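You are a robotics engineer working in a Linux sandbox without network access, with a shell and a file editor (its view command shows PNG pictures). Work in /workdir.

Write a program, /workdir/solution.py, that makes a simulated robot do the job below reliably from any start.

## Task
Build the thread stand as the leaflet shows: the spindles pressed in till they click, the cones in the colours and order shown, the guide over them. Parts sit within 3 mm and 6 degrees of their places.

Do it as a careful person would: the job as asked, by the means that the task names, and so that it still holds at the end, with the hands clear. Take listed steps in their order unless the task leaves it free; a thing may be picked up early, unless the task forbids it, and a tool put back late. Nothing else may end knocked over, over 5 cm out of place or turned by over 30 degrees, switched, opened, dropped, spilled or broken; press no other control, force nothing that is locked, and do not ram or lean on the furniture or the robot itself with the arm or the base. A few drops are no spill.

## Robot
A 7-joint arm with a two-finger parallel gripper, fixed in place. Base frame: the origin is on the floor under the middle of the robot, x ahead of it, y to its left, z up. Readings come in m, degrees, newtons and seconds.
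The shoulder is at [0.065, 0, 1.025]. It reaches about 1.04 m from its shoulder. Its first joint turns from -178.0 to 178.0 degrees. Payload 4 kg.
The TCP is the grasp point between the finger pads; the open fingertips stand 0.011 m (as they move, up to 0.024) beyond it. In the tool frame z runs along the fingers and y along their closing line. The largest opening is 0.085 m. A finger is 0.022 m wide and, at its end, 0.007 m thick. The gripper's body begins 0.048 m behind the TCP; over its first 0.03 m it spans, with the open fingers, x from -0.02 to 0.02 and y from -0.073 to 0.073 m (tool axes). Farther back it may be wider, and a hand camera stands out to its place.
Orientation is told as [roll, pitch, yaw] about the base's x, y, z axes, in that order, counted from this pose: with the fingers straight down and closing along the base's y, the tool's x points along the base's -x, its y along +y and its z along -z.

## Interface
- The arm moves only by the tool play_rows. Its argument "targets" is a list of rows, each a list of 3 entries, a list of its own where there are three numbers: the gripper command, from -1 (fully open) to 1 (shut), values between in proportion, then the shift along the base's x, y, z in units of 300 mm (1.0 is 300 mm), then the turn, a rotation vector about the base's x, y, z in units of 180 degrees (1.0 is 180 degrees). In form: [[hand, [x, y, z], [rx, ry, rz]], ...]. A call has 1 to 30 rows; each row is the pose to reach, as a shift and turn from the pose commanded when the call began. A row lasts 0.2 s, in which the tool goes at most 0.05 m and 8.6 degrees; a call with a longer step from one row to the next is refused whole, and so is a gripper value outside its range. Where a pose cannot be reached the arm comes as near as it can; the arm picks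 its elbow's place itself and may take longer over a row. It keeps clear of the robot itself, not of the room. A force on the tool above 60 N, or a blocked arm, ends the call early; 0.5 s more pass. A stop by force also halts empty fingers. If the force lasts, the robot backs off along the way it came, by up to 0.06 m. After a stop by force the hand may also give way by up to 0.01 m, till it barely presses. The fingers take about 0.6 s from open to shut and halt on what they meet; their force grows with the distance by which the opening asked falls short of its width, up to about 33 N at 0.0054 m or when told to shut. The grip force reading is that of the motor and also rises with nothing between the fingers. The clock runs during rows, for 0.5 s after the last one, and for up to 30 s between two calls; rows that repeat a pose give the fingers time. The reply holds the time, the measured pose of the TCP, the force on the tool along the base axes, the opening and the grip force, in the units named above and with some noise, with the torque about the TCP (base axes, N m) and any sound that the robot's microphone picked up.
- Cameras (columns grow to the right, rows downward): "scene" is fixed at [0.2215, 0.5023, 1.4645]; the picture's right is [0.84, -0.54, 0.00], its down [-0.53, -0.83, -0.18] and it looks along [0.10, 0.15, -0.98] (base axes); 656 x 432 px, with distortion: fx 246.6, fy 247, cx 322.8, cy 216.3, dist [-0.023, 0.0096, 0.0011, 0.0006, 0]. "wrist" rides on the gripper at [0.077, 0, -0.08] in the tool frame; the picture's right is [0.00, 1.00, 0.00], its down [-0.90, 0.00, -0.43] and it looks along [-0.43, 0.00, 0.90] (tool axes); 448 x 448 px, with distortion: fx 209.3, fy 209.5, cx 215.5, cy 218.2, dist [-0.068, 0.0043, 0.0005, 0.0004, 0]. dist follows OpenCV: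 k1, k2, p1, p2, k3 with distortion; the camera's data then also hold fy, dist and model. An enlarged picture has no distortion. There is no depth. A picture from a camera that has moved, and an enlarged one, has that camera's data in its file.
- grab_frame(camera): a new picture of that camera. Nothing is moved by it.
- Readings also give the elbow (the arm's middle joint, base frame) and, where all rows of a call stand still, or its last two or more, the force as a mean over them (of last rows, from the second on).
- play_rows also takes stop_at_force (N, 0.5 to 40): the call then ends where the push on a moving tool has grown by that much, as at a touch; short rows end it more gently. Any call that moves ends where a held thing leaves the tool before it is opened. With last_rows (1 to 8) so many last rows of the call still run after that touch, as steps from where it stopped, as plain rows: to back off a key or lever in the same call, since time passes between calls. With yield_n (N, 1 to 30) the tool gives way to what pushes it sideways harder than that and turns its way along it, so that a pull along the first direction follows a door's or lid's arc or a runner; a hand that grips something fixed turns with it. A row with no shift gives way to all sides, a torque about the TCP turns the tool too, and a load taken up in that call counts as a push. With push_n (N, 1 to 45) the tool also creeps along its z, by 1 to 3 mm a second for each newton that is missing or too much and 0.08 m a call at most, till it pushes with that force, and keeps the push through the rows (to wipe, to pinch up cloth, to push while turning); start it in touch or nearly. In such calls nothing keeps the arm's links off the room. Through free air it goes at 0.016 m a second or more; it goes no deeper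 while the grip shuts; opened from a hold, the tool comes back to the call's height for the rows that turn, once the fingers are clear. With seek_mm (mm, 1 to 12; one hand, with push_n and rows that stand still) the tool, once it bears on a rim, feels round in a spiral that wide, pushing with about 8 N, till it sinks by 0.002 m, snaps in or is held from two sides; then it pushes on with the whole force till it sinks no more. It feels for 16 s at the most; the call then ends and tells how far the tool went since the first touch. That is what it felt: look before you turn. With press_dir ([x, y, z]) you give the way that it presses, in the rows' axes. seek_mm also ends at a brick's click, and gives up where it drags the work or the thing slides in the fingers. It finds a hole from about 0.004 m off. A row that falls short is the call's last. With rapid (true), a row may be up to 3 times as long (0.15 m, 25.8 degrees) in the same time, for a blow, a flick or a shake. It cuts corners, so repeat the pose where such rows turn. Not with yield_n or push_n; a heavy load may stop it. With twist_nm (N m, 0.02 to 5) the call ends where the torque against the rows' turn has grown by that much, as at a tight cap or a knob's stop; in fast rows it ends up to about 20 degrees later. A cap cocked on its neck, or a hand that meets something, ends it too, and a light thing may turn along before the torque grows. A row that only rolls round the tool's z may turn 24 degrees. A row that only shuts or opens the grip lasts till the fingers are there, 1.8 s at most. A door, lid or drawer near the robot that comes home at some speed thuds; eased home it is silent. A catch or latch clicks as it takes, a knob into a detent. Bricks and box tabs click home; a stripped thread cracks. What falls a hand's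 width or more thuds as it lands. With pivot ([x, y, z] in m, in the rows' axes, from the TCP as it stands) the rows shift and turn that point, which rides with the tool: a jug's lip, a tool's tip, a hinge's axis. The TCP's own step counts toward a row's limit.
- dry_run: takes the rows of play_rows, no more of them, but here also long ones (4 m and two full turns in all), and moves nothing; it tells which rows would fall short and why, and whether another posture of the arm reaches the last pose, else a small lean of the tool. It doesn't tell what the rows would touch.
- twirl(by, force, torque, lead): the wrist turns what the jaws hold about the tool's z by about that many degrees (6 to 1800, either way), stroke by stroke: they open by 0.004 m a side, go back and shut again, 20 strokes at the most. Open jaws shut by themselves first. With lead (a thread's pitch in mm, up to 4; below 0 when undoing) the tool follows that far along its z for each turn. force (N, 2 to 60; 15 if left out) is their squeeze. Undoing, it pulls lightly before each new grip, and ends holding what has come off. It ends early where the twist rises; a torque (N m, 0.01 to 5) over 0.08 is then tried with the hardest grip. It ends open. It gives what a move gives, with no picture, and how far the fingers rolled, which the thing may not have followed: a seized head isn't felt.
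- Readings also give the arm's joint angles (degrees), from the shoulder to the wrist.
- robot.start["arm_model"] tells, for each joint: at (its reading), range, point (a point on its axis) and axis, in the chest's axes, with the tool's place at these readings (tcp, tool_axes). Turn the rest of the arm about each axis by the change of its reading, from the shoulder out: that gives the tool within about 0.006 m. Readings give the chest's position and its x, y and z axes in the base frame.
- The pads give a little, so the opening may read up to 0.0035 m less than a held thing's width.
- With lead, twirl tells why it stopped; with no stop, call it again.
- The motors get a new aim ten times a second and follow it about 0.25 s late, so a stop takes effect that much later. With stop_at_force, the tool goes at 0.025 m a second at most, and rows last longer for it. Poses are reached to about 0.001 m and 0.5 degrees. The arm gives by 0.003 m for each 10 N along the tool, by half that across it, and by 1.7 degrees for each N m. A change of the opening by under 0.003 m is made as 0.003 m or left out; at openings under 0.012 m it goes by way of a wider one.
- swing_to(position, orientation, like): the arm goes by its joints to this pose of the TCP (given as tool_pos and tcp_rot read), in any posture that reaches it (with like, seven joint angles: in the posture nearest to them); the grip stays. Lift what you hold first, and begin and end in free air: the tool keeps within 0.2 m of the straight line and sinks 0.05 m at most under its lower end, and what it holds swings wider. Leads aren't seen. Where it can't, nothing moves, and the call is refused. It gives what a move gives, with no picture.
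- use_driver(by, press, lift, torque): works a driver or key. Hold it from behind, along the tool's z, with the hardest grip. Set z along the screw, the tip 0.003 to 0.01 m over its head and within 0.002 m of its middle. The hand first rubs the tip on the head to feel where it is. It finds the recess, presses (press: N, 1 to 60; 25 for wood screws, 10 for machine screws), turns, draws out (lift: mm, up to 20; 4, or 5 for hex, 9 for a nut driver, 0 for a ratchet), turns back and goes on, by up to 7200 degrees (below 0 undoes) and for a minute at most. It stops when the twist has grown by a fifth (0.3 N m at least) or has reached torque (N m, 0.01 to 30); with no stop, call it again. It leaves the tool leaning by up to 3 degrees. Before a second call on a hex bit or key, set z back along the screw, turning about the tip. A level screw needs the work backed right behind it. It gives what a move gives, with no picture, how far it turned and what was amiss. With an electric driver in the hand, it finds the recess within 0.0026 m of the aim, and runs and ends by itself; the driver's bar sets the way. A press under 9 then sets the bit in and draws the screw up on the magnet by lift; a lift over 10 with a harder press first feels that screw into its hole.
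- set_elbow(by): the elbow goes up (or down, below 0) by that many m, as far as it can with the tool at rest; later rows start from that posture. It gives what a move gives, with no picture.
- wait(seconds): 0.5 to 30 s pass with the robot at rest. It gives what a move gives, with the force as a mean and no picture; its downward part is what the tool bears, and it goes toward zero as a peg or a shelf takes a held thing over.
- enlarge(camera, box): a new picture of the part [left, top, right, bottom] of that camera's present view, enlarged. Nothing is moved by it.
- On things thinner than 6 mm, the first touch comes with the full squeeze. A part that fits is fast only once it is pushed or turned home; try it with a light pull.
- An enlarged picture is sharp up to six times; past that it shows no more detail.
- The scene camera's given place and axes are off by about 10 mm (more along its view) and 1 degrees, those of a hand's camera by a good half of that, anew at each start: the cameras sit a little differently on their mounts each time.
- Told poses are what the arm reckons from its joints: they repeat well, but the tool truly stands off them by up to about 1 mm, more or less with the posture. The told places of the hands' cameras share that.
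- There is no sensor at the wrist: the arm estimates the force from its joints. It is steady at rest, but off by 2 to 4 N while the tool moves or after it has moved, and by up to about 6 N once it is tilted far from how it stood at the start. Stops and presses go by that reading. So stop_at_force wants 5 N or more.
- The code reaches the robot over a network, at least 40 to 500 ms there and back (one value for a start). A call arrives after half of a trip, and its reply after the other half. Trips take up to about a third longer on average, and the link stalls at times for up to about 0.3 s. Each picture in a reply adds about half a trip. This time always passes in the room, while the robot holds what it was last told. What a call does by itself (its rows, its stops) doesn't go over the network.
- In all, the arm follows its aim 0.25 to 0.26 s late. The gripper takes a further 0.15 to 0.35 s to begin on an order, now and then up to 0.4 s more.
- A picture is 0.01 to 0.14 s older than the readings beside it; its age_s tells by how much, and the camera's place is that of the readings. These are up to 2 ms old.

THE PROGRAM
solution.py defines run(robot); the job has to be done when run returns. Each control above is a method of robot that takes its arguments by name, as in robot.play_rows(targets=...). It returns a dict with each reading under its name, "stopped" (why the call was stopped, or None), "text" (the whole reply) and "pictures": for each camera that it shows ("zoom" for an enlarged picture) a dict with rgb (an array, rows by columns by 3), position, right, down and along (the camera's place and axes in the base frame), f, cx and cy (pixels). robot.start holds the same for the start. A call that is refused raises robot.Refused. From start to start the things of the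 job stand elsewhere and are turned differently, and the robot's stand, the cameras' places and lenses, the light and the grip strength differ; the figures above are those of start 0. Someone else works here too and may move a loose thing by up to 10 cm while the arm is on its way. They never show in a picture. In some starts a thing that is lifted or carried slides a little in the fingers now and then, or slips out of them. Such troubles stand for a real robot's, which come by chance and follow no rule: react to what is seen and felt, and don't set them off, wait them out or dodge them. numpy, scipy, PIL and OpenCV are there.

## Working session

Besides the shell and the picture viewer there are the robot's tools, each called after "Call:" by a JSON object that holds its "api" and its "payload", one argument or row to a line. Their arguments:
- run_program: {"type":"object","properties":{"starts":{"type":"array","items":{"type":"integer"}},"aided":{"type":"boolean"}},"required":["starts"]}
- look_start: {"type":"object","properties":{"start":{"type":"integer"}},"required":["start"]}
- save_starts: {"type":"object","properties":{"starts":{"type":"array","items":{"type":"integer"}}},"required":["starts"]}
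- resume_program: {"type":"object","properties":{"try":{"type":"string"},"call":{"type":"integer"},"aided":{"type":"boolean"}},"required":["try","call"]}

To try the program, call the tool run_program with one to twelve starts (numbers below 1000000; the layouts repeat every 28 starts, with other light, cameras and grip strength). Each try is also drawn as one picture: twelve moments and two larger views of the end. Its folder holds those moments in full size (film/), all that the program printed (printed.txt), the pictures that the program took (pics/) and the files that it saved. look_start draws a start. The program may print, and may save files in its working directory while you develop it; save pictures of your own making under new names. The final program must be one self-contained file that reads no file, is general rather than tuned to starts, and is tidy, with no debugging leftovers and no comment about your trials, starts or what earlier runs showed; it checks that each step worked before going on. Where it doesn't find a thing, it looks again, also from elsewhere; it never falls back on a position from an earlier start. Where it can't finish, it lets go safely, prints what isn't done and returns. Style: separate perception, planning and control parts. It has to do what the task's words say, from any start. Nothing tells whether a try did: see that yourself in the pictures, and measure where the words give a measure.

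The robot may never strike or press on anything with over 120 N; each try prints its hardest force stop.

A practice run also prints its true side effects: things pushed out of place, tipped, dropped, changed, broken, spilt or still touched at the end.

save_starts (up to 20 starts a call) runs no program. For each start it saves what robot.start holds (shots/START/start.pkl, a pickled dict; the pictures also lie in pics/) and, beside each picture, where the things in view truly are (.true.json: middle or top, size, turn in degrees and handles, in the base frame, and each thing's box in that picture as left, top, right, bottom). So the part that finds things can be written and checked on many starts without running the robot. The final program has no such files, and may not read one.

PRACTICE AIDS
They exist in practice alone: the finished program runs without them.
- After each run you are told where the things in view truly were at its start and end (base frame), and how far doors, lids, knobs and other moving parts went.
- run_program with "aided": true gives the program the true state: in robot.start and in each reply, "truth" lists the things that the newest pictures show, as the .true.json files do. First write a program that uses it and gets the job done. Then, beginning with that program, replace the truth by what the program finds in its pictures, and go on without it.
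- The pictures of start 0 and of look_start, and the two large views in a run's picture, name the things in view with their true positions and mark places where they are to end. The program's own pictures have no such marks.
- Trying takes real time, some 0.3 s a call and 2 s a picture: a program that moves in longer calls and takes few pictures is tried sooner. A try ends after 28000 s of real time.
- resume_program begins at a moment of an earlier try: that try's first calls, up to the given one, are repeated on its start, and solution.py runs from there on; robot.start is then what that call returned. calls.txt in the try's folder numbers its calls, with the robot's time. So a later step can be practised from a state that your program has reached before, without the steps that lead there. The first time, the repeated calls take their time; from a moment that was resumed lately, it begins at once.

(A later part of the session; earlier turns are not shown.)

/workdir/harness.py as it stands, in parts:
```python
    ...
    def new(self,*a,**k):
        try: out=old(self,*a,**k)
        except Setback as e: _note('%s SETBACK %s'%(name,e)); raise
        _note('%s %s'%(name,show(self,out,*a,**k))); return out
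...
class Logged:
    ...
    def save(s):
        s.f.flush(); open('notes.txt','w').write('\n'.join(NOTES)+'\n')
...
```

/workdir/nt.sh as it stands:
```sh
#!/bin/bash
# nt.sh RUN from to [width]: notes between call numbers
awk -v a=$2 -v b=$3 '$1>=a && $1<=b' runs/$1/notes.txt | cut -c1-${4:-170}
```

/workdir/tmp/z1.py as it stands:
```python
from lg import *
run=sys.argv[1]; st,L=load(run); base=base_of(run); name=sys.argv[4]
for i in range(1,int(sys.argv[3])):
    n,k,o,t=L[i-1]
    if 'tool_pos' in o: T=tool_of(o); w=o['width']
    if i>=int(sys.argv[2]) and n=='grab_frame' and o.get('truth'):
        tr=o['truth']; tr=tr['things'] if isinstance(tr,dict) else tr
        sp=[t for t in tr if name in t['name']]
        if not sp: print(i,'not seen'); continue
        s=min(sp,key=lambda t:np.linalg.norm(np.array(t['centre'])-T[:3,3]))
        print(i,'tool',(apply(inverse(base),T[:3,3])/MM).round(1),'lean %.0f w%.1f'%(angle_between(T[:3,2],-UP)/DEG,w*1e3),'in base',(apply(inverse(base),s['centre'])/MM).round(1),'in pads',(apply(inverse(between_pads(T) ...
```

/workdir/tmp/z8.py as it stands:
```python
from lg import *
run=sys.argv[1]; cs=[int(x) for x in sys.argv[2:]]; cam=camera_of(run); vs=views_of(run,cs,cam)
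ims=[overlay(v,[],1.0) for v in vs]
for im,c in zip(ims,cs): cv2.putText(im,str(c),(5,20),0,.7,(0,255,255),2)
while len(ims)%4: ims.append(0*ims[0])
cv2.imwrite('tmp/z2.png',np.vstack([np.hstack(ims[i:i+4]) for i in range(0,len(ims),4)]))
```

Call:
{"api": "run_program", "payload": {
  "starts": [3,4,13,15,140,146,149,167],
  "aided": true
}}

```text
start 3: the program ran to its end; ended at 651 s after 378 calls; force stops 0; side effects: none; picture: runs/024_start3/film.png
truly, at the start (base frame, m): cone holder middle [0.353, 0.387, 0.77], turned 155.0 degrees; white thread cone middle [0.048, 0.683, 0.805], turned 50.0 degrees; cone holder middle [0.407, 0.258, 0.77], turned 174.0 degrees; red thread cone middle [-0.01, 0.796, 0.797], turned 171.0 degrees; cone holder middle [0.448, 0.436, 0.77], turned 126.0 degrees; yellow thread cone middle [0.083, 0.606, 0.805], turned 52.0 degrees; cone holder middle [0.542, 0.345, 0.77], turned 150.0 degrees; blue thread cone middle [0.126, 0.706, 0.805], turned -45.0 degrees; mast middle [0.257, 0.54, 0.764], turned -134.0 degrees; thread guide middle [0.204, 0.487, 0.77], turned -45.0 degrees; spindle middle [0.472, 0.494, 0.805], turned -45.0 degrees; spindle middle [0.503, 0.463, 0.805], turned -45.0 degrees; spindle middle [0.533, 0.433, 0.805], turned -45.0 degrees; spindle middle [0.564, 0.402, 0.805], turned -45.0 degrees; thread stand job board middle [0.267, 0.55, 0.758], turned -45.0 degrees; thread stand base middle [0.322, 0.605, 0.773], turned -45.0 degrees
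truly, at the end (base frame, m): cone holder middle [0.286, 0.621, 0.788], turned -157.0 degrees; white thread cone middle [0.233, 0.673, 0.827], turned 53.0 degrees; cone holder middle [0.338, 0.569, 0.788], turned -115.0 degrees; red thread cone middle [0.285, 0.621, 0.827], turned 176.0 degrees; cone holder middle [0.391, 0.517, 0.788], turned 125.0 degrees; yellow thread cone middle [0.338, 0.568, 0.827], turned 49.0 degrees; cone holder middle [0.234, 0.674, 0.788], turned 165.0 degrees; blue thread cone middle [0.39, 0.516, 0.827], turned -43.0 degrees; mast middle [0.347, 0.63, 0.888], turned 45.0 degrees; thread guide middle [0.327, 0.61, 1.001], turned -45.0 degrees; spindle middle [0.39, 0.516, 0.81], turned -45.0 degrees; spindle middle [0.338, 0.569, 0.81], turned -44.0 degrees; spindle middle [0.286, 0.621, 0.81], turned -45.0 degrees; spindle middle [0.233, 0.673, 0.81], turned -45.0 degrees; thread stand job board middle [0.267, 0.55, 0.758], turned -45.0 degrees; thread stand base middle [0.322, 0.605, 0.773], turned -45.0 degrees
test {'beside': (-21, 0, 0), 'blind': 1}
Setback: the white mast doesn't sit right
The thread stand is built.
calls 378 real 2668 cpu 108 MB 274

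start 4: the program ran to its end; ended at 843 s after 426 calls; force stops 0; side effects: none; picture: runs/024_start4/film.png
truly, at the start (base frame, m): cone holder middle [0.438, 0.219, 0.77], turned 137.0 degrees; white thread cone middle [0.04, 0.653, 0.805], turned -135.0 degrees; cone holder middle [0.496, 0.137, 0.767], turned 63.0 degrees; red thread cone middle [0.228, 0.667, 0.805], turned -45.0 degrees; cone holder middle [0.46, 0.301, 0.77], turned -45.0 degrees; yellow thread cone middle [0.001, 0.583, 0.805], turned -23.0 degrees; cone holder middle [0.571, 0.202, 0.766], turned 128.0 degrees; blue thread cone middle [0.12, 0.506, 0.805], turned 153.0 degrees; mast middle [0.293, 0.434, 0.764], turned -130.0 degrees; thread guide middle [0.239, 0.381, 0.77], turned -45.0 degrees; spindle middle [0.508, 0.387, 0.805], turned -45.0 degrees; spindle middle [0.538, 0.357, 0.805], turned -45.0 degrees; spindle middle [0.569, 0.327, 0.805], turned -45.0 degrees; spindle middle [0.599, 0.296, 0.805], turned -45.0 degrees
truly, at the end (base frame, m): cone holder middle [0.269, 0.568, 0.788], turned 168.0 degrees; white thread cone middle [0.269, 0.568, 0.827], turned -140.0 degrees; cone holder middle [0.322, 0.515, 0.788], turned 32.0 degrees; red thread cone middle [0.321, 0.515, 0.827], turned -51.0 degrees; cone holder middle [0.426, 0.411, 0.788], turned -46.0 degrees; yellow thread cone middle [0.373, 0.463, 0.827], turned -30.0 degrees; cone holder middle [0.374, 0.463, 0.788], turned 127.0 degrees; blue thread cone middle [0.426, 0.411, 0.827], turned -65.0 degrees; mast middle [0.383, 0.524, 0.888], turned 135.0 degrees; thread guide middle [0.363, 0.505, 1.001], turned -45.0 degrees; spindle middle [0.426, 0.41, 0.81], turned -44.0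 degrees; thread stand job board middle [0.303, 0.444, 0.758], turned -45.0 degrees; thread stand base middle [0.358, 0.499, 0.773], turned -45.0 degrees; thread stand leaflet middle [0.489, 0.628, 0.873], turned -47.0 degrees; green thread cone middle [0.136, 0.695, 0.805], turned -45.0 degrees
test {'beside': (21, 0, 0)}
Setback: there is no way to take the cone holder
Setback: the part slipped out of the fingers
Setback: the white mast doesn't sit right
Setback: a part isn't where it was
Setback: the part slipped out of the fingers
The thread stand is built.
calls 426 real 3488 cpu 268 MB 275

start 13: the program ran to its end; ended at 570 s after 325 calls; force stops 0; side effects: none; picture: runs/024_start13/film.png
truly, at the start (base frame, m): cone holder middle [0.37, 0.212, 0.77], turned 157.0 degrees; white thread cone middle [0.034, 0.646, 0.805], turned -163.0 degrees; cone holder middle [0.451, 0.168, 0.77], turned -45.0 degrees; red thread cone middle [0.228, 0.667, 0.805], turned -45.0 degrees; cone holder middle [0.411, 0.289, 0.77], turned -134.0 degrees; yellow thread cone middle [0.041, 0.526, 0.805], turned 60.0 degrees; cone holder middle [0.522, 0.218, 0.77], turned 120.0 degrees; blue thread cone middle [0.161, 0.6, 0.805], turned -45.0 degrees; mast middle [0.293, 0.434, 0.764], turned -130.0 degrees; thread guide middle [0.239, 0.381, 0.77], turned -45.0 degrees; spindle middle [0.508, 0.388, 0.805], turned -45.0 degrees; spindle middle [0.538, 0.357, 0.805], turned -45.0 degrees; spindle middle [0.568, 0.327, 0.805], turned -45.0 degrees; spindle middle [0.599, 0.297, 0.805], turned -45.0 degrees; green thread cone middle [0.136, 0.695, 0.805], turned -45.0 degrees; thread stand job board middle [0.302, 0.444, 0.758], turned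 -45.0 degrees
truly, at the end (base frame, m): cone holder middle [0.373, 0.463, 0.788], turned -127.0 degrees; white thread cone middle [0.268, 0.567, 0.827], turned -164.0 degrees; cone holder middle [0.321, 0.516, 0.788], turned 32.0 degrees; red thread cone middle [0.32, 0.515, 0.827], turned -51.0 degrees; cone holder middle [0.268, 0.568, 0.788], turned -100.0 degrees; yellow thread cone middle [0.373, 0.462, 0.827], turned 59.0 degrees; cone holder middle [0.425, 0.411, 0.788], turned 124.0 degrees; blue thread cone middle [0.425, 0.41, 0.827], turned -49.0 degrees; mast middle [0.383, 0.524, 0.888], turned 135.0 degrees; thread guide middle [0.362, 0.505, 1.001], turned -45.0 degrees; spindle middle [0.426, 0.41, 0.81], turned -45.0 degrees; thread stand base middle [0.358, 0.499, 0.773], turned -45.0 degrees; thread stand job board middle [0.302, 0.444, 0.758], turned -45.0 degrees; thread stand leaflet middle [0.468, 0.642, 0.873], turned -44.0 degrees; green thread cone middle [0.136, 0.695, 0.805], turned -45.0 degrees
The thread stand is built.
calls 325 real 2222 cpu 100 MB 272

start 15: the program ran to its end; ended at 551 s after 325 calls; force stops 0; side effects: none; picture: runs/024_start15/film.png
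truly, at the start (base frame, m): cone holder middle [0.336, 0.236, 0.77], turned 51.0 degrees; white thread cone middle [0.037, 0.68, 0.805], turned 20.0 degrees; cone holder middle [0.416, 0.204, 0.77], turned -45.0 degrees; red thread cone middle [0.165, 0.769, 0.805], turned 138.0 degrees; cone holder middle [0.427, 0.347, 0.77], turned 157.0 degrees; yellow thread cone middle [0.055, 0.564, 0.805], turned -45.0 degrees; cone holder middle [0.531, 0.27, 0.77], turned -152.0 degrees; blue thread cone middle [0.126, 0.635, 0.805], turned -45.0 degrees; mast middle [0.257, 0.47, 0.764], turned -131.0 degrees; thread guide middle [0.204, 0.416, 0.77], turned -45.0 degrees; spindle middle [0.472, 0.423, 0.805], turned -45.0 degrees; spindle middle [0.503, 0.393, 0.805], turned -45.0 degrees; spindle middle [0.533, 0.362, 0.805], turned -45.0 degrees; spindle middle [0.563, 0.332, 0.805], turned -45.0 degrees; thread stand job board middle [0.267, 0.48, 0.758], turned -45.0 degrees; thread stand base middle [0.322, 0.535, 0.773], turned -45.0 degrees
truly, at the end (base frame, m): cone holder middle [0.338, 0.499, 0.788], turned -25.0 degrees; white thread cone middle [0.233, 0.603, 0.827], turned 22.0 degrees; cone holder middle [0.285, 0.551, 0.788], turned -105.0 degrees; red thread cone middle [0.285, 0.549, 0.827], turned 163.0 degrees; cone holder middle [0.233, 0.603, 0.788], turned 174.0 degrees; yellow thread cone middle [0.338, 0.498, 0.827], turned -50.0 degrees; cone holder middle [0.391, 0.446, 0.788], turned -152.0 degrees; blue thread cone middle [0.39, 0.446, 0.827], turned -43.0 degrees; mast middle [0.347, 0.56, 0.888], turned 45.0 degrees; thread guide middle [0.327, 0.54, 1.001], turned -45.0 degrees; spindle middle [0.39, 0.446, 0.81], turned -45.0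 degrees; spindle middle [0.338, 0.498, 0.81], turned -45.0 degrees; spindle middle [0.285, 0.55, 0.81], turned -46.0 degrees; thread stand job board middle [0.267, 0.48, 0.758], turned -45.0 degrees; thread stand base middle [0.322, 0.535, 0.773], turned -45.0 degrees; thread stand leaflet middle [0.449, 0.661, 0.873], turned -45.0 degrees
The thread stand is built.
calls 325 real 2186 cpu 101 MB 275

start 140: the program ran to its end; ended at 827 s after 383 calls; force stops 0; side effects: none; picture: runs/024_start140/film.png
truly, at the start (base frame, m): cone holder middle [0.295, 0.337, 0.77], turned 129.0 degrees; white thread cone middle [-0.003, 0.714, 0.805], turned 73.0 degrees; cone holder middle [0.404, 0.177, 0.766], turned 115.0 degrees; red thread cone middle [0.219, 0.862, 0.761], turned -59.0 degrees; cone holder middle [0.389, 0.372, 0.77], turned -45.0 degrees; yellow thread cone middle [-0.07, 0.632, 0.805], turned 146.0 degrees; cone holder middle [0.451, 0.31, 0.77], turned -45.0 degrees; blue thread cone middle [0.115, 0.705, 0.805], turned -19.0 degrees; mast middle [0.222, 0.505, 0.764], turned -132.0 degrees; thread guide middle [0.169, 0.452, 0.77], turned -45.0 degrees; spindle middle [0.437, 0.458, 0.805], turned -45.0 degrees; spindle middle [0.467, 0.428, 0.805], turned -45.0 degrees; spindle middle [0.498, 0.398, 0.805], turned -45.0 degrees; spindle middle [0.528, 0.367, 0.805], turned -45.0 degrees
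truly, at the end (base frame, m): cone holder middle [0.302, 0.534, 0.788], turned 171.0 degrees; white thread cone middle [0.198, 0.637, 0.827], turned 71.0 degrees; cone holder middle [0.25, 0.585, 0.788], turned 71.0 degrees; red thread cone middle [0.25, 0.585, 0.827], turned -81.0 degrees; cone holder middle [0.197, 0.638, 0.788], turned -12.0 degrees; yellow thread cone middle [0.303, 0.533, 0.827], turned 141.0 degrees; cone holder middle [0.355, 0.482, 0.788], turned -53.0 degrees; blue thread cone middle [0.354, 0.48, 0.827], turned -16.0 degrees; mast middle [0.312, 0.595, 0.888], turned 135.0 degrees; thread guide middle [0.292, 0.575, 1.001], turned -45.0 degrees; spindle middle [0.355, 0.481, 0.81], turned -45.0 degrees; spindle middle [0.302, 0.533, 0.81], turned -39.0 degrees; spindle middle [0.25, 0.586, 0.81], turned -45.0 degrees; spindle middle [0.198, 0.638, 0.81], turned -45.0 degrees; thread stand job board middle [0.232, 0.515, 0.758], turned -45.0 degrees; thread stand base middle [0.287, 0.57, 0.773], turned -45.0 degrees
Setback: there is no way to take the cone
Setback: the part slipped out of the fingers
Setback: a part isn't where it was
Setback: the part slipped out of the fingers
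The thread stand is built.
calls 383 real 3504 cpu 504 MB 274

start 146: the program ran to its end; ended at 749 s after 385 calls; force stops 0; side effects: none; picture: runs/024_start146/film.png
truly, at the start (base frame, m): cone holder middle [0.366, 0.322, 0.77], turned -176.0 degrees; white thread cone middle [0.021, 0.639, 0.805], turned -147.0 degrees; cone holder middle [0.463, 0.181, 0.768], turned -22.0 degrees; red thread cone middle [0.259, 0.882, 0.761], turned -44.0 degrees; cone holder middle [0.46, 0.372, 0.77], turned -45.0 degrees; yellow thread cone middle [0.091, 0.6, 0.805], turned -45.0 degrees; cone holder middle [0.542, 0.308, 0.77], turned 169.0 degrees; blue thread cone middle [0.163, 0.693, 0.805], turned -128.0 degrees; mast middle [0.293, 0.505, 0.764], turned -132.0 degrees; thread guide middle [0.223, 0.441, 0.757], turned 136.0 degrees; spindle middle [0.508, 0.458, 0.805], turned -45.0 degrees; spindle middle [0.538, 0.428, 0.805], turned -45.0 degrees; spindle middle [0.569, 0.397, 0.805], turned -45.0 degrees; spindle middle [0.599, 0.367, 0.805], turned -45.0 degrees
truly, at the end (base frame, m): cone holder middle [0.374, 0.534, 0.788], turned -131.0 degrees; white thread cone middle [0.269, 0.638, 0.827], turned -147.0 degrees; cone holder middle [0.321, 0.586, 0.788], turned -35.0 degrees; red thread cone middle [0.321, 0.586, 0.827], turned -81.0 degrees; cone holder middle [0.426, 0.481, 0.788], turned -45.0 degrees; yellow thread cone middle [0.373, 0.533, 0.827], turned -46.0 degrees; cone holder middle [0.269, 0.639, 0.788], turned 172.0 degrees; blue thread cone middle [0.426, 0.48, 0.827], turned -129.0 degrees; mast middle [0.383, 0.595, 0.888], turned 45.0 degrees; thread guide middle [0.363, 0.575, 1.001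], turned -45.0 degrees; spindle middle [0.426, 0.481, 0.81], turned -45.0 degrees; spindle middle [0.373, 0.533, 0.81], turned -45.0 degrees; spindle middle [0.321, 0.586, 0.81], turned -45.0 degrees; thread stand job board middle [0.303, 0.515, 0.758], turned -45.0 degrees; thread stand base middle [0.358, 0.57, 0.773], turned -45.0 degrees; thread stand leaflet middle [0.484, 0.696, 0.873], turned -45.0 degrees
Setback: there is no place to leave the part
Setback: there is no place to leave the part
Setback: there is no place to leave the part
Setback: there is no place to leave the part
Setback: there is no place to leave the part
Setback: there is no place to leave the part
The thread stand is built.
calls 385 real 2982 cpu 255 MB 275

start 149: the program ran to its end; ended at 696 s after 347 calls; force stops 0; side effects: none; picture: runs/024_start149/film.png
truly, at the start (base frame, m): cone holder middle [0.409, 0.262, 0.77], turned 81.0 degrees; white thread cone middle [0.098, 0.656, 0.805], turned -45.0 degrees; cone holder middle [0.486, 0.204, 0.77], turned -45.0 degrees; red thread cone middle [0.301, 0.842, 0.761], turned 120.0 degrees; cone holder middle [0.495, 0.337, 0.77], turned -45.0 degrees; yellow thread cone middle [0.091, 0.561, 0.805], turned -36.0 degrees; cone holder middle [0.678, 0.377, 0.765], turned -97.0 degrees; blue thread cone middle [0.177, 0.622, 0.805], turned 42.0 degrees; mast middle [0.328, 0.47, 0.764], turned -132.0 degrees; thread guide middle [0.275, 0.416, 0.77], turned -45.0 degrees; spindle middle [0.543, 0.423, 0.805], turned -45.0 degrees; spindle middle [0.573, 0.392, 0.805], turned -45.0 degrees; spindle middle [0.604, 0.362, 0.805], turned -45.0 degrees; spindle middle [0.634, 0.332, 0.805], turned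 -45.0 degrees; thread stand job board middle [0.338, 0.479, 0.758], turned -45.0 degrees; thread stand base middle [0.393, 0.535, 0.773], turned -45.0 degrees
truly, at the end (base frame, m): cone holder middle [0.409, 0.498, 0.788], turned 140.0 degrees; white thread cone middle [0.304, 0.603, 0.827], turned -44.0 degrees; cone holder middle [0.356, 0.55, 0.788], turned -75.0 degrees; red thread cone middle [0.356, 0.551, 0.827], turned -138.0 degrees; cone holder middle [0.461, 0.446, 0.788], turned -47.0 degrees; yellow thread cone middle [0.409, 0.498, 0.827], turned -38.0 degrees; cone holder middle [0.305, 0.603, 0.788], turned -100.0 degrees; blue thread cone middle [0.461, 0.445, 0.827], turned 36.0 degrees; mast middle [0.418, 0.56, 0.888], turned 135.0 degrees; thread guide middle [0.398, 0.54, 1.001], turned -45.0 degrees; spindle middle [0.409, 0.498, 0.81], turned -45.0 degrees; spindle middle [0.356, 0.55, 0.81], turned -46.0 degrees; spindle middle [0.304, 0.603, 0.81], turned -45.0 degrees; thread stand job board middle [0.338, 0.48, 0.758], turned -45.0 degrees; thread stand base middle [0.393, 0.535, 0.773], turned -45.0 degrees; thread stand leaflet middle [0.525, 0.659, 0.873], turned -43.0 degrees
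The thread stand is built.
calls 347 real 2750 cpu 192 MB 274

start 167: the program ran to its end; ended at 756 s after 364 calls; force stops 0; side effects: none; picture: runs/024_start167/film.png
truly, at the start (base frame, m): cone holder middle [0.32, 0.26, 0.77], turned -38.0 degrees; white thread cone middle [0.001, 0.692, 0.805], turned -33.0 degrees; cone holder middle [0.416, 0.204, 0.77], turned -45.0 degrees; red thread cone middle [0.237, 0.822, 0.761], turned -68.0 degrees; cone holder middle [0.406, 0.318, 0.77], turned -80.0 degrees; yellow thread cone middle [0.049, 0.522, 0.805], turned -128.0 degrees; cone holder middle [0.523, 0.256, 0.77], turned 0.0 degrees; blue thread cone middle [0.096, 0.615, 0.805], turned -149.0 degrees; mast middle [0.257, 0.47, 0.764], turned -133.0 degrees; thread guide middle [0.224, 0.417, 0.757], turned 133.0 degrees; spindle middle [0.472, 0.423, 0.805], turned -45.0 degrees; spindle middle [0.503, 0.393, 0.805], turned -45.0 degrees; spindle middle [0.533, 0.362, 0.805], turned -45.0 degrees; spindle middle [0.563, 0.332, 0.805], turned -45.0 degrees
truly, at the end (base frame, m): cone holder middle [0.285, 0.551, 0.788], turned 24.0 degrees; white thread cone middle [0.232, 0.602, 0.827], turned -30.0 degrees; cone holder middle [0.337, 0.499, 0.788], turned -103.0 degrees; red thread cone middle [0.285, 0.551, 0.827], turned 27.0 degrees; cone holder middle [0.39, 0.446, 0.788], turned -86.0 degrees; yellow thread cone middle [0.337, 0.498, 0.827], turned -134.0 degrees; cone holder middle [0.233, 0.603, 0.788], turned 30.0 degrees; blue thread cone middle [0.39, 0.446, 0.827], turned -156.0 degrees; mast middle [0.347, 0.56, 0.888], turned 45.0 degrees; thread guide middle [0.327, 0.54, 1.001], turned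 -45.0 degrees; spindle middle [0.338, 0.498, 0.81], turned -45.0 degrees; spindle middle [0.285, 0.55, 0.81], turned -45.0 degrees; spindle middle [0.233, 0.603, 0.81], turned -45.0 degrees; thread stand job board middle [0.267, 0.48, 0.758], turned -45.0 degrees; thread stand base middle [0.322, 0.535, 0.773], turned -45.0 degrees; thread stand leaflet middle [0.456, 0.66, 0.873], turned -45.0 degrees
The thread stand is built.
calls 364 real 3079 cpu 252 MB 275
```

```bash
cd /workdir; for s in 4 140 146; do echo == $s; grep -n "plan \|SETBACK\|search\|survey\|repose" runs/024_start$s/notes.txt | cut -d: -f2- | grep -v "steel spindle" | cut -c1-210; done
```

```text
== 4
   3 repose [ 37.  28. -45.  65.  20.  94. -15.]
  14 survey base [358.1 497.6 751.1 -0.0 0.0 -45.1] mount [-0.5 1.0 7.1 -0.1 -0.4 -0.5] order ['white', 'red', 'yellow', 'blue'] whim[-120.2 -92.2 14.0 69.3 69.3 69.3] teag[0.0 -142.2 5.8 0.0 0.0 -0.0] blac[349
  99 plan black cone holder c0.5 o20 take[217.8 -72.5 30.3 -56.5 -136.4 -17.1] leave[115.5 -19.6 49.5 -56.5 -136.4 -17.2] 
 120 plan black cone holder c0.7 o20 take[250.1 -142.4 30.9 -167.1 -20.7 -50.9] leave[-115.6 -19.6 49.5 -148.7 -61.6 -45.3] 
 142 plan black cone holder c1.4 o20 take[359.4 -165.0 26.6 -90.3 -108.0 -15.0] leave[-38.8 -21.3 49.5 -123.0 -94.4 -37.4] 
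 163 plan SETBACK there is no way to take the cone holder
 167 search whim[-119.7 -91.7 13.7 69.3 69.3 69.1] teag[0.4 -141.9 5.4 -0.1 0.1 -0.1] redc[-209.5 27.5 -0.2 -0.0 0.1 50.4] yelc[-311.9 -192.6 1.0 -0.0 0.1 44.9] grec[-294.6 -17.5 -0.2 -0.1 0.1 40.8] bluc[-172.6
 167 plan black cone holder c1.5 o20 take[363.2 -66.7 25.0 -106.9 -99.8 -20.2] leave[36.9 -21.5 49.5 -108.0 -107.9 -32.8] 
 190 repose [ 37.  28. -45.  65.  20.  94. -15.]
 190 plan white cone c0.0 o20 take[-331.1 -117.8 91.7 -77.7 -142.0 -13.5] leave[-110.0 -18.2 112.8 -81.1 -140.3 -14.1] 
 211 plan red cone c0.0 o20 take[-207.7 24.1 89.4 -74.0 -143.8 -12.9] leave[-35.5 -18.2 112.7 -81.1 -140.3 -14.1] 
 232 plan yellow cone c0.1 o20 take[-309.8 -196.3 90.9 -81.0 -140.4 -14.1] leave[39.4 -17.9 112.2 -81.1 -140.3 -14.1] 
 253 plan blue cone c0.2 o20 take[-171.6 -166.3 90.4 -104.9 -125.6 -18.3] leave[112.8 -18.5 112.7 -99.4 -129.5 -17.3] 
 262 deliver SETBACK the part slipped out of the fingers
 267 search whim[-119.6 -91.7 14.4 69.2 69.4 69.2] teag[0.6 -141.6 6.1 -0.1 0.1 0.0] grec[-294.6 -17.9 0.4 -0.1 0.1 40.9] bluc[-141.7 -161.7 26.6 72.0 76.6 68.5] missing []
 267 plan teal guide c9.3 o20 take[0.7 -137.3 35.7 116.4 -116.3 20.6] leave[-170.0 -86.3 32.8 -0.2 178.7 -0.2] PARK
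 284 plan blue cone c4.9 o20 take[-96.3 -159.0 29.6 166.5 3.5 -41.6] leave[117.9 -21.1 68.2 -43.7 -105.3 -29.3] 
 314 repose [ 36.  28. -46.  65.  20.  94. -16.]
 314 plan white mast c4.4 o25 take[-40.2 -102.0 30.9 0.0 154.1 -0.1] leave[16.3 38.4 178.0 -0.0 -116.0 -0.0] 
 337 deliver SETBACK the white mast doesn't sit right
 342 plan white mast c1.1 o20 take[30.7 37.9 165.8 1.9 -117.5 1.6] leave[16.1 38.4 168.1 -0.0 -122.0 -0.0] 
 345 take SETBACK a part isn't where it was
 345 plan white mast c0.8 o20 take[38.5 37.6 167.2 -1.4 -122.0 -0.7] leave[16.1 38.4 168.1 -0.0 -122.0 -0.0] 
 366 plan teal guide c3.8 o20 take[-169.9 -85.0 33.3 -0.4 178.4 -0.0] leave[-186.6 -98.0 32.7 -126.8 126.5 1.5] PARK
 385 repose [ 36.  29. -45.  64.  20.  94. -16.]
 385 plan teal guide c2.3 o20 take[-186.7 -103.7 28.6 -104.0 -104.3 -37.8] leave[1.7 34.6 266.9 -116.1 -116.7 -20.3] 
 394 deliver SETBACK the part slipped out of the fingers
 399 search grec[-295.9 -17.3 -1.3 -0.1 0.1 40.6] teag[-186.9 -81.8 1.2 20.1 0.1 0.2] missing []
 399 plan teal guide c6.3 o20 take[-186.8 -93.7 29.0 -111.3 -111.8 -27.8] leave[1.7 37.1 267.5 -122.8 -123.5 -8.4] 
 426 repose [ 36.  29. -46.  65.  20.  94. -16.]
== 140
   3 repose [ 47.  29. -46.  71.  20.  88. -16.]
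  14 survey base [288.1 569.6 749.8 -0.0 0.0 -45.1] mount [4.0 4.7 -6.1 0.2 0.2 0.1] order ['white', 'red', 'yellow', 'blue'] whim[-120.5 -92.5 14.0 69.1 69.5 69.5] teag[-0.1 -142.0 5.6 0.0 0.0 -0.0] blac[357.5
 101 plan black cone holder c0.6 o20 take[304.7 -72.0 32.7 -47.0 -139.3 -14.4] leave[115.4 -19.5 49.5 -56.5 -136.3 -17.3] 
 124 repose [ 46.  29. -46.  65.  20.  94. -15.]
 124 plan black cone holder c1.0 o20 take[207.5 -72.2 29.4 -150.6 -58.1 -45.9] leave[-112.8 -21.1 49.5 -122.9 -94.2 -37.5] 
 145 plan black cone holder c1.2 o20 take[370.2 -198.9 21.9 -55.2 -124.8 -10.3] leave[-37.1 -21.4 49.5 -107.9 -107.8 -32.9] 
 166 plan black cone holder c1.4 o20 take[166.2 -161.8 31.0 -156.2 -47.6 -47.7] leave[36.9 -21.4 49.5 -107.9 -107.8 -32.9] 
 187 plan white cone c0.0 o20 take[-302.1 -105.9 92.6 -60.2 -149.3 -10.6] leave[-108.5 -18.1 113.2 -61.6 -148.8 -10.9] 
 208 plan blue cone c0.1 o20 take[-214.0 -30.1 89.1 -70.1 -145.4 -12.4] leave[113.1 -17.9 110.6 -81.0 -140.3 -14.3] 
 229 plan yellow cone c0.1 o20 take[-291.8 -210.5 92.0 -38.6 -155.6 -6.8] leave[40.5 -16.2 111.7 -41.5 -154.9 -7.4] 
 250 plan SETBACK there is no way to take the cone
 254 search whim[-120.4 -92.4 15.0 69.2 69.6 69.5] teag[0.1 -141.8 6.3 0.1 0.1 -0.0] grec[-295.6 -17.3 0.8 0.1 0.1 45.8] redc[-263.0 103.6 15.9 10.3 128.5 116.9] missing []
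 254 plan red cone c32.4 o25 take[-264.5 117.5 27.5 -121.2 -78.1 -14.5] leave[205.3 -132.6 41.0 160.7 8.2 41.4] PARK
 263 deliver SETBACK the part slipped out of the fingers
 268 search whim[-120.4 -92.4 15.0 69.2 69.6 69.5] teag[0.1 -141.8 6.3 0.1 0.1 -0.0] grec[-295.6 -17.3 0.8 0.1 0.1 45.8] redc[-215.9 -148.7 20.8 24.3 -122.5 -108.0] missing []
 268 plan red cone c8.1 o20 take[-231.1 -111.7 24.5 -94.9 -141.9 -8.9] leave[231.8 -136.1 33.0 -179.1 -0.2 -17.1] PARK
 271 take SETBACK a part isn't where it was
 271 plan red cone c8.2 o20 take[-226.7 -119.8 23.9 -96.4 -140.9 -9.3] leave[231.8 -136.1 33.0 -179.1 -0.2 -17.1] PARK
 288 plan red cone c2.7 o20 take[275.5 -140.8 29.0 170.3 1.1 -58.1] leave[-36.7 -23.6 107.2 -92.1 -92.0 -51.0] 
 296 take SETBACK the part slipped out of the fingers
 302 search whim[-120.4 -92.3 15.0 69.2 69.6 69.5] teag[0.0 -141.8 6.3 0.1 0.1 -0.0] grec[-295.6 -17.2 0.8 0.1 0.1 45.8] redc[205.9 -143.1 29.7 74.3 78.3 66.9] missing []
 302 plan red cone c6.1 o20 take[291.8 -138.5 25.1 167.6 4.5 -62.7] leave[-36.7 -23.6 107.2 -92.1 -92.0 -51.0] 
 325 repose [ 45.  29. -48.  66.  21.  93. -16.]
 328 repose [ 46.  29. -47.  65.  21.  94. -16.]
 330 plan white mast c4.9 o25 take[39.2 -100.4 31.5 175.3 0.5 -40.6] leave[-0.0 22.1 178.0 -88.0 -88.0 -55.0] 
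 353 plan teal guide c2.4 o20 take[1.1 -145.8 35.8 -116.6 -116.1 -20.5] leave[0.2 34.0 267.4 -116.5 -116.2 -20.5] 
 377 repose [ 47.  28. -45.  65.  20.  94. -15.]
 383 repose [ 46.  28. -46.  66.  20.  93. -15.]
== 146
   3 repose [ 40.  29. -45.  67.  20.  92. -15.]
  14 survey base [358.1 569.5 750.2 -0.0 0.0 -45.0] mount [1.2 -0.3 1.8 -0.1 0.5 -0.1] order ['white', 'red', 'yellow', 'blue'] whim[-120.4 -92.2 14.0 69.3 69.3 69.3] teag[-3.6 -215.6 3.1 -0.1 -32.2 -176.0] bla
 101 plan black cone holder c0.5 o20 take[217.0 -72.3 30.6 -56.7 -136.3 -17.2] leave[115.4 -19.6 49.5 -56.5 -136.3 -17.2] 
 122 plan black cone holder c0.6 o20 take[311.9 -59.1 31.4 -150.0 -59.3 -45.7] leave[-115.7 -19.6 49.5 -148.7 -61.5 -45.3] 
 143 plan black cone holder c1.2 o20 take[355.3 -207.0 28.4 -93.3 -109.9 -9.1] leave[-37.1 -20.4 50.1 -111.6 -111.6 -27.7] 
 164 plan black cone holder c1.6 o20 take[175.4 -173.6 30.6 -158.5 -43.2 -48.3] leave[36.9 -21.5 49.5 -107.9 -107.9 -32.9] 
 185 plan yellow cone c0.1 o20 take[-207.7 -170.9 91.3 -80.4 -140.6 -14.1] leave[38.7 -18.4 112.8 -81.0 -140.3 -14.2] 
 206 plan white cone c0.0 o20 take[-284.2 -191.3 92.4 -62.7 -148.5 -11.0] leave[-108.7 -17.7 112.6 -61.7 -148.8 -10.8] 
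 227 plan blue cone c0.1 o20 take[-223.2 -53.3 89.4 -80.9 -140.4 -14.2] leave[113.6 -18.1 111.6 -81.0 -140.3 -14.2] 
 248 plan red cone c12.0 o13 take[-293.7 134.0 19.5 -94.9 -109.0 -24.4] leave[227.5 -136.0 30.9 168.6 0.1 62.9] PARK
 256 deliver SETBACK there is no place to leave the part
 257 deliver SETBACK there is no place to leave the part
 258 deliver SETBACK there is no place to leave the part
 259 deliver SETBACK there is no place to leave the part
 260 deliver SETBACK there is no place to leave the part
 261 deliver SETBACK there is no place to leave the part
 271 search whim[-120.4 -91.9 14.4 69.3 69.4 69.3] teag[-3.5 -215.3 3.3 -0.2 -32.2 -176.0] grec[-295.2 -18.1 -0.1 0.0 0.1 42.6] redc[-289.4 96.4 17.0 1.4 -133.9 -119.0] missing []
 271 plan red cone c19.0 o25 take[-293.6 128.1 26.6 -112.7 -86.2 -13.2] leave[223.3 -132.3 39.2 159.2 8.8 47.1] PARK
 288 plan red cone c2.9 o20 take[278.2 -137.8 25.7 170.1 1.1 -58.6] leave[-37.1 -24.0 108.4 -92.1 -92.1 -51.0] 
 312 repose [ 40.  28. -45.  65.  20.  94. -15.]
 318 repose [ 40.  28. -45.  65.  20.  94. -15.]
 318 plan white mast c4.9 o25 take[40.1 -100.9 31.3 175.3 0.3 -40.7] leave[-0.0 22.1 178.0 -88.0 -88.0 -55.0] 
 340 plan teal guide c3.8 o20 take[-3.4 -208.3 32.9 126.0 128.3 -1.2] leave[185.7 -85.8 32.9 -165.8 68.6 2.2] PARK
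 357 plan teal guide c2.4 o20 take[191.0 -91.0 29.2 -53.8 -131.2 -19.3] leave[0.5 33.6 268.3 -114.4 -118.0 -20.1] 
 385 repose [ 40.  28. -45.  65.  19.  94. -15.]
```

```bash
cd /workdir && for s in 146:248:272 140:250:265; do IFS=: read a b c <<< $s; ./nt.sh 024_start$a $b $c 170; done; for s in 140 146 149 167; do grep survey runs/024_start$s/notes.txt | grep -o "redc\[[^]]*\]"; grep "plan red" runs/024_start$s/notes.txt | cut -c1-150; done; cat tmp/t24.py; cat lg.py | head -60
```

```text
 248   locate_seated cone 0.94 d[0.4 -0.1 0.2 0.1 0.0 -0.0]
 248   locate_seated cone 0.93 d[0.4 -0.2 -0.0 0.0 0.0 0.0]
 248   sits blue cone [0.4 -0.2 -0.0 0.0 0.0 0.0] True
 248 deliver done
 248 plan red cone c12.0 o13 take[-293.7 134.0 19.5 -94.9 -109.0 -24.4] leave[227.5 -136.0 30.9 168.6 0.1 62.9] PARK
 251   relocate cone 0.59 d[6.6 -3.2 -0.9 -2.7 1.2 -9.0]
 255   locate_gripped cone 0.64 d[1.1 -0.5 0.0 -0.1 1.5 -1.3]
 256 take width 50.0
 256 deliver SETBACK there is no place to leave the part
 257 deliver SETBACK there is no place to leave the part
 258 deliver SETBACK there is no place to leave the part
 259 deliver SETBACK there is no place to leave the part
 260 deliver SETBACK there is no place to leave the part
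 261 deliver SETBACK there is no place to leave the part
 267 deliver done
 271   locate_seated cone 0.05 d[0.3 -5.4 0.9 1.5 0.3 0.0]
 271   locate_seated cone 0.29 d[-2.7 -8.1 -0.0 0.0 -0.0 -0.0]
 271 search whim[-120.4 -91.9 14.4 69.3 69.4 69.3] teag[-3.5 -215.3 3.3 -0.2 -32.2 -176.0] grec[-295.2 -18.1 -0.1 0.0 0.1 42.6] redc[-289.4 96.4 17.0 1.4 -133.9 -119.0] m
 271 plan red cone c19.0 o25 take[-293.6 128.1 26.6 -112.7 -86.2 -13.2] leave[223.3 -132.3 39.2 159.2 8.8 47.1] PARK
 250   locate_seated cone 0.97 d[-0.2 0.0 0.4 -0.1 0.2 0.0]
 250   locate_seated cone 0.97 d[-0.0 -0.0 0.0 -0.1 0.1 0.0]
 250   sits yellow cone [-0.0 -0.0 0.0 -0.1 0.1 0.0] True
 250 deliver done
 250 plan SETBACK there is no way to take the cone
 254   locate_seated cone 0.40 d[-0.4 1.3 -0.4 -0.4 -0.1 -0.0]
 254   locate_seated cone 0.39 d[-0.5 1.0 -0.0 -0.0 -0.0 -0.0]
 254 search whim[-120.4 -92.4 15.0 69.2 69.6 69.5] teag[0.1 -141.8 6.3 0.1 0.1 -0.0] grec[-295.6 -17.3 0.8 0.1 0.1 45.8] redc[-263.0 103.6 15.9 10.3 128.5 116.9] missing 
 254 plan red cone c32.4 o25 take[-264.5 117.5 27.5 -121.2 -78.1 -14.5] leave[205.3 -132.6 41.0 160.7 8.2 41.4] PARK
 257   relocate cone 0.72 d[-0.9 0.2 2.3 -1.3 1.8 1.0]
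 261   locate_gripped cone 0.64 d[-3.0 -0.4 0.1 -0.3 0.2 1.9]
 262 take width 46.8
 263   heard thud F [1.6, 1.2, 0.1]
 263   stopped stopped in row 17: the held thing left the tool; the commanded pose is now the measured one
 263 deliver SETBACK the part slipped out of the fingers
redc[-262.3 103.4 16.0 9.7 128.5 117.1]
 254 plan red cone c32.4 o25 take[-264.5 117.5 27.5 -121.2 -78.1 -14.5] leave[205.3 -132.6 41.0 160.7 8.2 41.4] PARK
 268 plan red cone c8.1 o20 take[-231.1 -111.7 24.5 -94.9 -141.9 -8.9] leave[231.8 -136.1 33.0 -179.1 -0.2 -17.1] PARK
 271 plan red cone c8.2 o20 take[-226.7 -119.8 23.9 -96.4 -140.9 -9.3] leave[231.8 -136.1 33.0 -179.1 -0.2 -17.1] PARK
 288 plan red cone c2.7 o20 take[275.5 -140.8 29.0 170.3 1.1 -58.1] leave[-36.7 -23.6 107.2 -92.1 -92.0 -51.0] 
 302 plan red cone c6.1 o20 take[291.8 -138.5 25.1 167.6 4.5 -62.7] leave[-36.7 -23.6 107.2 -92.1 -92.0 -51.0] 
redc[-287.2 98.7 19.3 13.5 -131.9 -110.4]
 248 plan red cone c12.0 o13 take[-293.7 134.0 19.5 -94.9 -109.0 -24.4] leave[227.5 -136.0 30.9 168.6 0.1 62.9] PARK
 271 plan red cone c19.0 o25 take[-293.6 128.1 26.6 -112.7 -86.2 -13.2] leave[223.3 -132.3 39.2 159.2 8.8 47.1] PARK
 288 plan red cone c2.9 o20 take[278.2 -137.8 25.7 170.1 1.1 -58.6] leave[-37.1 -24.0 108.4 -92.1 -92.1 -51.0] 
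redc[-281.1 100.9 12.3 8.9 -134.0 -112.3]
 249 plan red cone c13.2 o13 take[-282.8 118.0 17.1 -92.0 -119.2 -28.0] leave[208.7 -136.0 33.0 170.7 0.0 56.9] PARK
 266 plan red cone c2.9 o20 take[273.2 -134.9 27.5 169.1 0.8 -60.8] leave[-37.6 -24.3 107.8 -92.1 -92.0 -50.9] 
redc[-265.3 87.4 18.6 2.4 133.1 119.2]
 249 plan red cone c12.3 o25 take[-271.2 106.7 24.9 -121.5 -95.7 -9.7] leave[210.7 -161.0 34.1 -177.0 -0.1 -32.7] PARK
 266 plan red cone c3.0 o20 take[277.4 -165.9 27.7 169.3 1.5 -60.6] leave[-36.7 -23.9 108.2 -92.1 -92.1 -51.0] 
from t22 import *
import e_planning
# why does the arm fail to follow?
old=Kinematics.follow
def follow(self,joints,tools):
    r=old(self,joints,tools)
    if r is None:
        least=np.minimum(self.freedom(joints)-.1,1)
        for tool in tools:
            step=self.toward(joints,tool); joints=joints+step; joints=joints+self.toward(joints,tool)
            if (self.freedom(joints)<least).any(): CNT[int(np.argmin(self.freedom(joints)-least))]+=1; break
            if np.abs(step).max()>28*DEG: CNT['step%d'%np.abs(step).argmax()]+=1; break
    return r
Kinematics.follow=follow

for f in [f for n in sys.argv[1:] for f in SURVEYS if f.endswith('start'+n+'/log.pkl')]:
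    CNT=Counter(); st,w,first,raws,zooms=scene_of(f)
    print(f[14:-8],' | '.join(x for x in plan_all(st,w) if not x.startswith('stes')),dict(CNT),flush=True)
from dv import *
from g_job import *
def load(run):
    f=open(f'/workdir/runs/{run}/log.pkl','rb'); st=pickle.load(f); L=[]
    if isinstance(st,tuple): return st
    try:
        while True: L.append(pickle.load(f))
    except Exception: return st,L
def tool_of(o): return pose(o['tool_pos'],Rotation.from_euler('xyz',o['tcp_rot'],degrees=True).as_matrix()@READ_AXES)
if __name__=='__main__':
    st,L=load(sys.argv[1]); a,b=int(sys.argv[2]),int(sys.argv[3]); aim=tool_of(st)
    for i,(n,kw,o,t) in enumerate(L,1):
        if n=='play_rows':
            h,d,r=kw['targets'][-1]; aim=pose(aim[:3,3]+np.array(d)*.3,turn(np.array(r)*np.pi)@aim[:3,:3])
        if a<=i<=b:
            if 'tool_pos' in o:
                T=tool_of(o)
                print(i,n[:5],'t%.1f'%o['time_s'],'r%.0f'%t,len(kw.get('targets',[])),(np.array(kw['targets'][-1][1])*300).round(1) if n=='play_rows' else '',{k:v for k,v in kw.items() if k not in('targets','position','orientation','like')} or '','p',(T[:3,3]/MM).round(1),'e',((T-aim)[:3,3]/MM).round(1),(turn_between(aim,T)/DEG).round(1),'F',np.round(o['wrist_force'],0),'w%.1f'%(o['width']*1e3),o.get('heard') or '',(o['stopped'] or '')[:int(sys.argv[4]) if len(sys.argv)>4 else 18])
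            else: print(i,n,'r%.0f'%t)
        if 'tool_pos' in o and (o['stopped'] or n=='swing_to'): aim=tool_of(o)
def state(run,call):
    d=pickle.load(open(f'/workdir/tmp/state_{run}_{call}.pkl','rb'))
    w=World(d['board'],d['base'],d['leaflet'],[Part(BYNAME[k],c,T) for k,c,T in d['parts']]); w.seats=stand_seats(d['order'])
    for s,i in zip(w.seats,d['seated']): s.part=None if i is None else w.parts[i]
    return d,w,Planner(Kinematics(d['start']),w)
_T={}
def told_mount(run,L):
    if run not in _T:
        P=[]
        for n,k,o,t in L:
            if 'tool_pos' in o: last=tool_of(o)
            if n in('grab_frame','enlarge') and k['camera']=='wrist' and P is not None and 'last' in dir():
                p=list(o['pictures'].values())[0]; u,_,v=np.linalg.svd(np.column_stack([p['right'],p['down'],p['along']])); P.append((last,pose(p['position'],u@v)))
        _T[run]=reconcile(*np.swapaxes(P,0,1))
    return _T[run]
_L={}
def views_of(run,calls,cam):
    if run not in _L: _L.clear(); _L[run]=load(run)
    st,L=_L[run]; M=told_mount(run,L)[0]; out=[]
    for c in calls:
        w=[o['width'] for n,k,o,t in L[:c] if 'width' in o][-1]
        v=View(*L[c-1][2]['pictures'].values(),cam); v.tool=v.told@inverse(M); v.covers=[(hand_shape(int(round(w*1e3))),v.tool)]; out.append(v)
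    return out
def camera_of(run):
    import re
    m=re.search(r'mount \[(.*?)\]',open(f'/workdir/runs/{run}/notes.txt').read()); return Camera(S([float(x) for x in m.group(1).split()]))
def base_of(run):
    import re
    m=re.search(r'survey base \[(.*?)\]',open(f'/workdir/runs/{run}/notes.txt').read()); return S([float(x) for x in m.group(1).split()])
```

```bash
cd /workdir && ./py tmp/z8.py 024_start140 255 256 260 261 >/dev/null && cp tmp/z2.png tmp/z140.png && ./py tmp/z8.py 024_start146 250 251 254 255 > /dev/null && python3 -c "
from PIL import Image
a=Image.open('tmp/z140.png');b=Image.open('tmp/z2.png');print(a.size,b.size)
c=Image.new('RGB',(max(a.width,b.width),a.height+b.height));c.paste(a,(0,0));c.paste(b,(0,a.height));c.thumbnail((1500,1500));c.save('tmp/zz.png')"; cat tmp/t22.py | head -50; ./py tmp/z1.py 024_start140 255 264 red; ./py tmp/z1.py 024_start146 249 258 red
```

```text
# offline planning of the whole job
from dv import *
from g_job import *
def plan_all(st,w,verbose=True):
    K=Kinematics(st); P=Planner(K,w); w.seats=stand_seats(['white','red','yellow','blue'])
    hub,qh=P.hub(); tool,q=hub,qh; out=[]
    for kind in (SPINDLES,HOLDERS,CONES,MASTS,GUIDES):
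        for _ in range(8):
            seats=[s for s in w.seats if s.kind is kind and s.part is None]
            if not seats: break
            t0=time.time(); parts=[p for p in w.loose() if p.kind is kind and p.colour in [s.colour for s in seats]]
            got=None; ways=[]
            for n,way in enumerate(P.options(parts,seats)):
                ways.append(way)
                if P.rehearse(q,tool,way): got=(way,n,''); break
                if P.rehearse(qh,hub,way): got=(way,n,'HUB'); tool,q=hub,qh; break
            if not got: out.append(f'FAIL {kind.name} {parts[0].colour} {len(ways)} {fmt(inverse(w.base)@parts[0].pose)} {time.time()-t0:.0f}s'); 
            if not got:
                seats[0].part=parts[0]; s0=[s for s in seats if s.colour==parts[0].colour][0]; seats[0].part=None; s0.part=parts[0]; parts[0].pose=w.place_of(s0); continue
            way,n,tag=got
            hover,lifted=raised(way.take,-HOVER),shifted(way.take,UP*way.lift); above=shifted(way.leave,UP*(way.seat.entry+LIFT))
            q=P.route(q,tool,hover,Load(way.grip.width+way.opening))[1]; q=P.follow(q,[hover,way.take,lifted])[-1]
            q=P.route(q,lifted,above,way.load)[1]; tool=raised(way.leave,-HOVER); q=P.follow(q,[above,way.leave,tool])[-1]
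            way.part.pose=w.place_of(way.seat); way.seat.part=way.part
            lean=lambda T:angle_between(-UP,T[:3,2])/DEG
            out.append(f"{way.part.colour[:3]}{kind.name[0]}{'' if way.seat in w.seats else '(PARK)'} c{way.cost:.1f} {lean(way.take):.0f}/{lean(way.leave):.0f}{'' if way.opening==20 else ' o%d'%way.opening}{' n%d'%n if n else ''}{tag} {time.time()-t0:.0f}s")
    return out
if __name__=='__main__':
  for f in SURVEYS[int(sys.argv[1]):int(sys.argv[2])]:
    st,w,first,raws,zooms=scene_of(f)
    print(f[14:-8],' | '.join(plan_all(st,w)),flush=True)
256 tool [-254.9   76.7   81.7] lean 37 w80.4 in base [-255.9  157.5   11.2] in pads [-76.3 -26.6 -70.5] tilt 97 yaw -59.0
260 tool [-265.4  117.9   29.7] lean 35 w54.3 in base [-260.1  161.7   11.2] in pads [-43.2  -8.9 -18.5] tilt 97 yaw -64.0
250 tool [-279.4   93.1   73. ] lean 38 w63.6 in base [-291.   150.9   10.8] in pads [-58.9  -0.8 -62.2] tilt 97 yaw -44.0
254 tool [-290.2  136.8   19.2] lean 36 w50.0 in base [-291.   150.9   10.8] in pads [-14.2  -0.5  -8.4] tilt 97 yaw -44.0Traceback (most recent call last):
  File "/workdir/tmp/z8.py", line 2, in <module>
    run=sys.argv[1]; cs=[int(x) for x in sys.argv[2:]]; cam=camera_of(run); vs=views_of(run,cs,cam)
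                                                                               ~~~~~~~~^^^^^^^^^^^^
  File "/workdir/lg.py", line 42, in views_of
    v=View(*L[c-1][2]['pictures'].values(),cam); v.tool=v.told@inverse(M); v.covers=[(hand_shape(int(round(w*1e3))),v.tool)]; out.append(v)
TypeError: View.__init__() missing 1 required positional argument: 'camera'
```

View /workdir/tmp/zz.png

```text
The path /workdir/tmp/zz.png does not exist. Please provide a valid path.
```

```bash
cd /workdir && ./py tmp/z8.py 024_start140 256 257 260 261 >/dev/null && cp tmp/z2.png tmp/z140.png && ./py tmp/z8.py 024_start146 250 251 254 255 > /dev/null && python3 -c "
from PIL import Image
a=Image.open('tmp/z140.png');b=Image.open('tmp/z2.png');print(a.size,b.size)
c=Image.new('RGB',(max(a.width,b.width),a.height+b.height));c.paste(a,(0,0));c.paste(b,(0,a.height));c.thumbnail((1500,1500));c.save('tmp/zz.png')"
```

```text
(1792, 448) (1792, 448)
```

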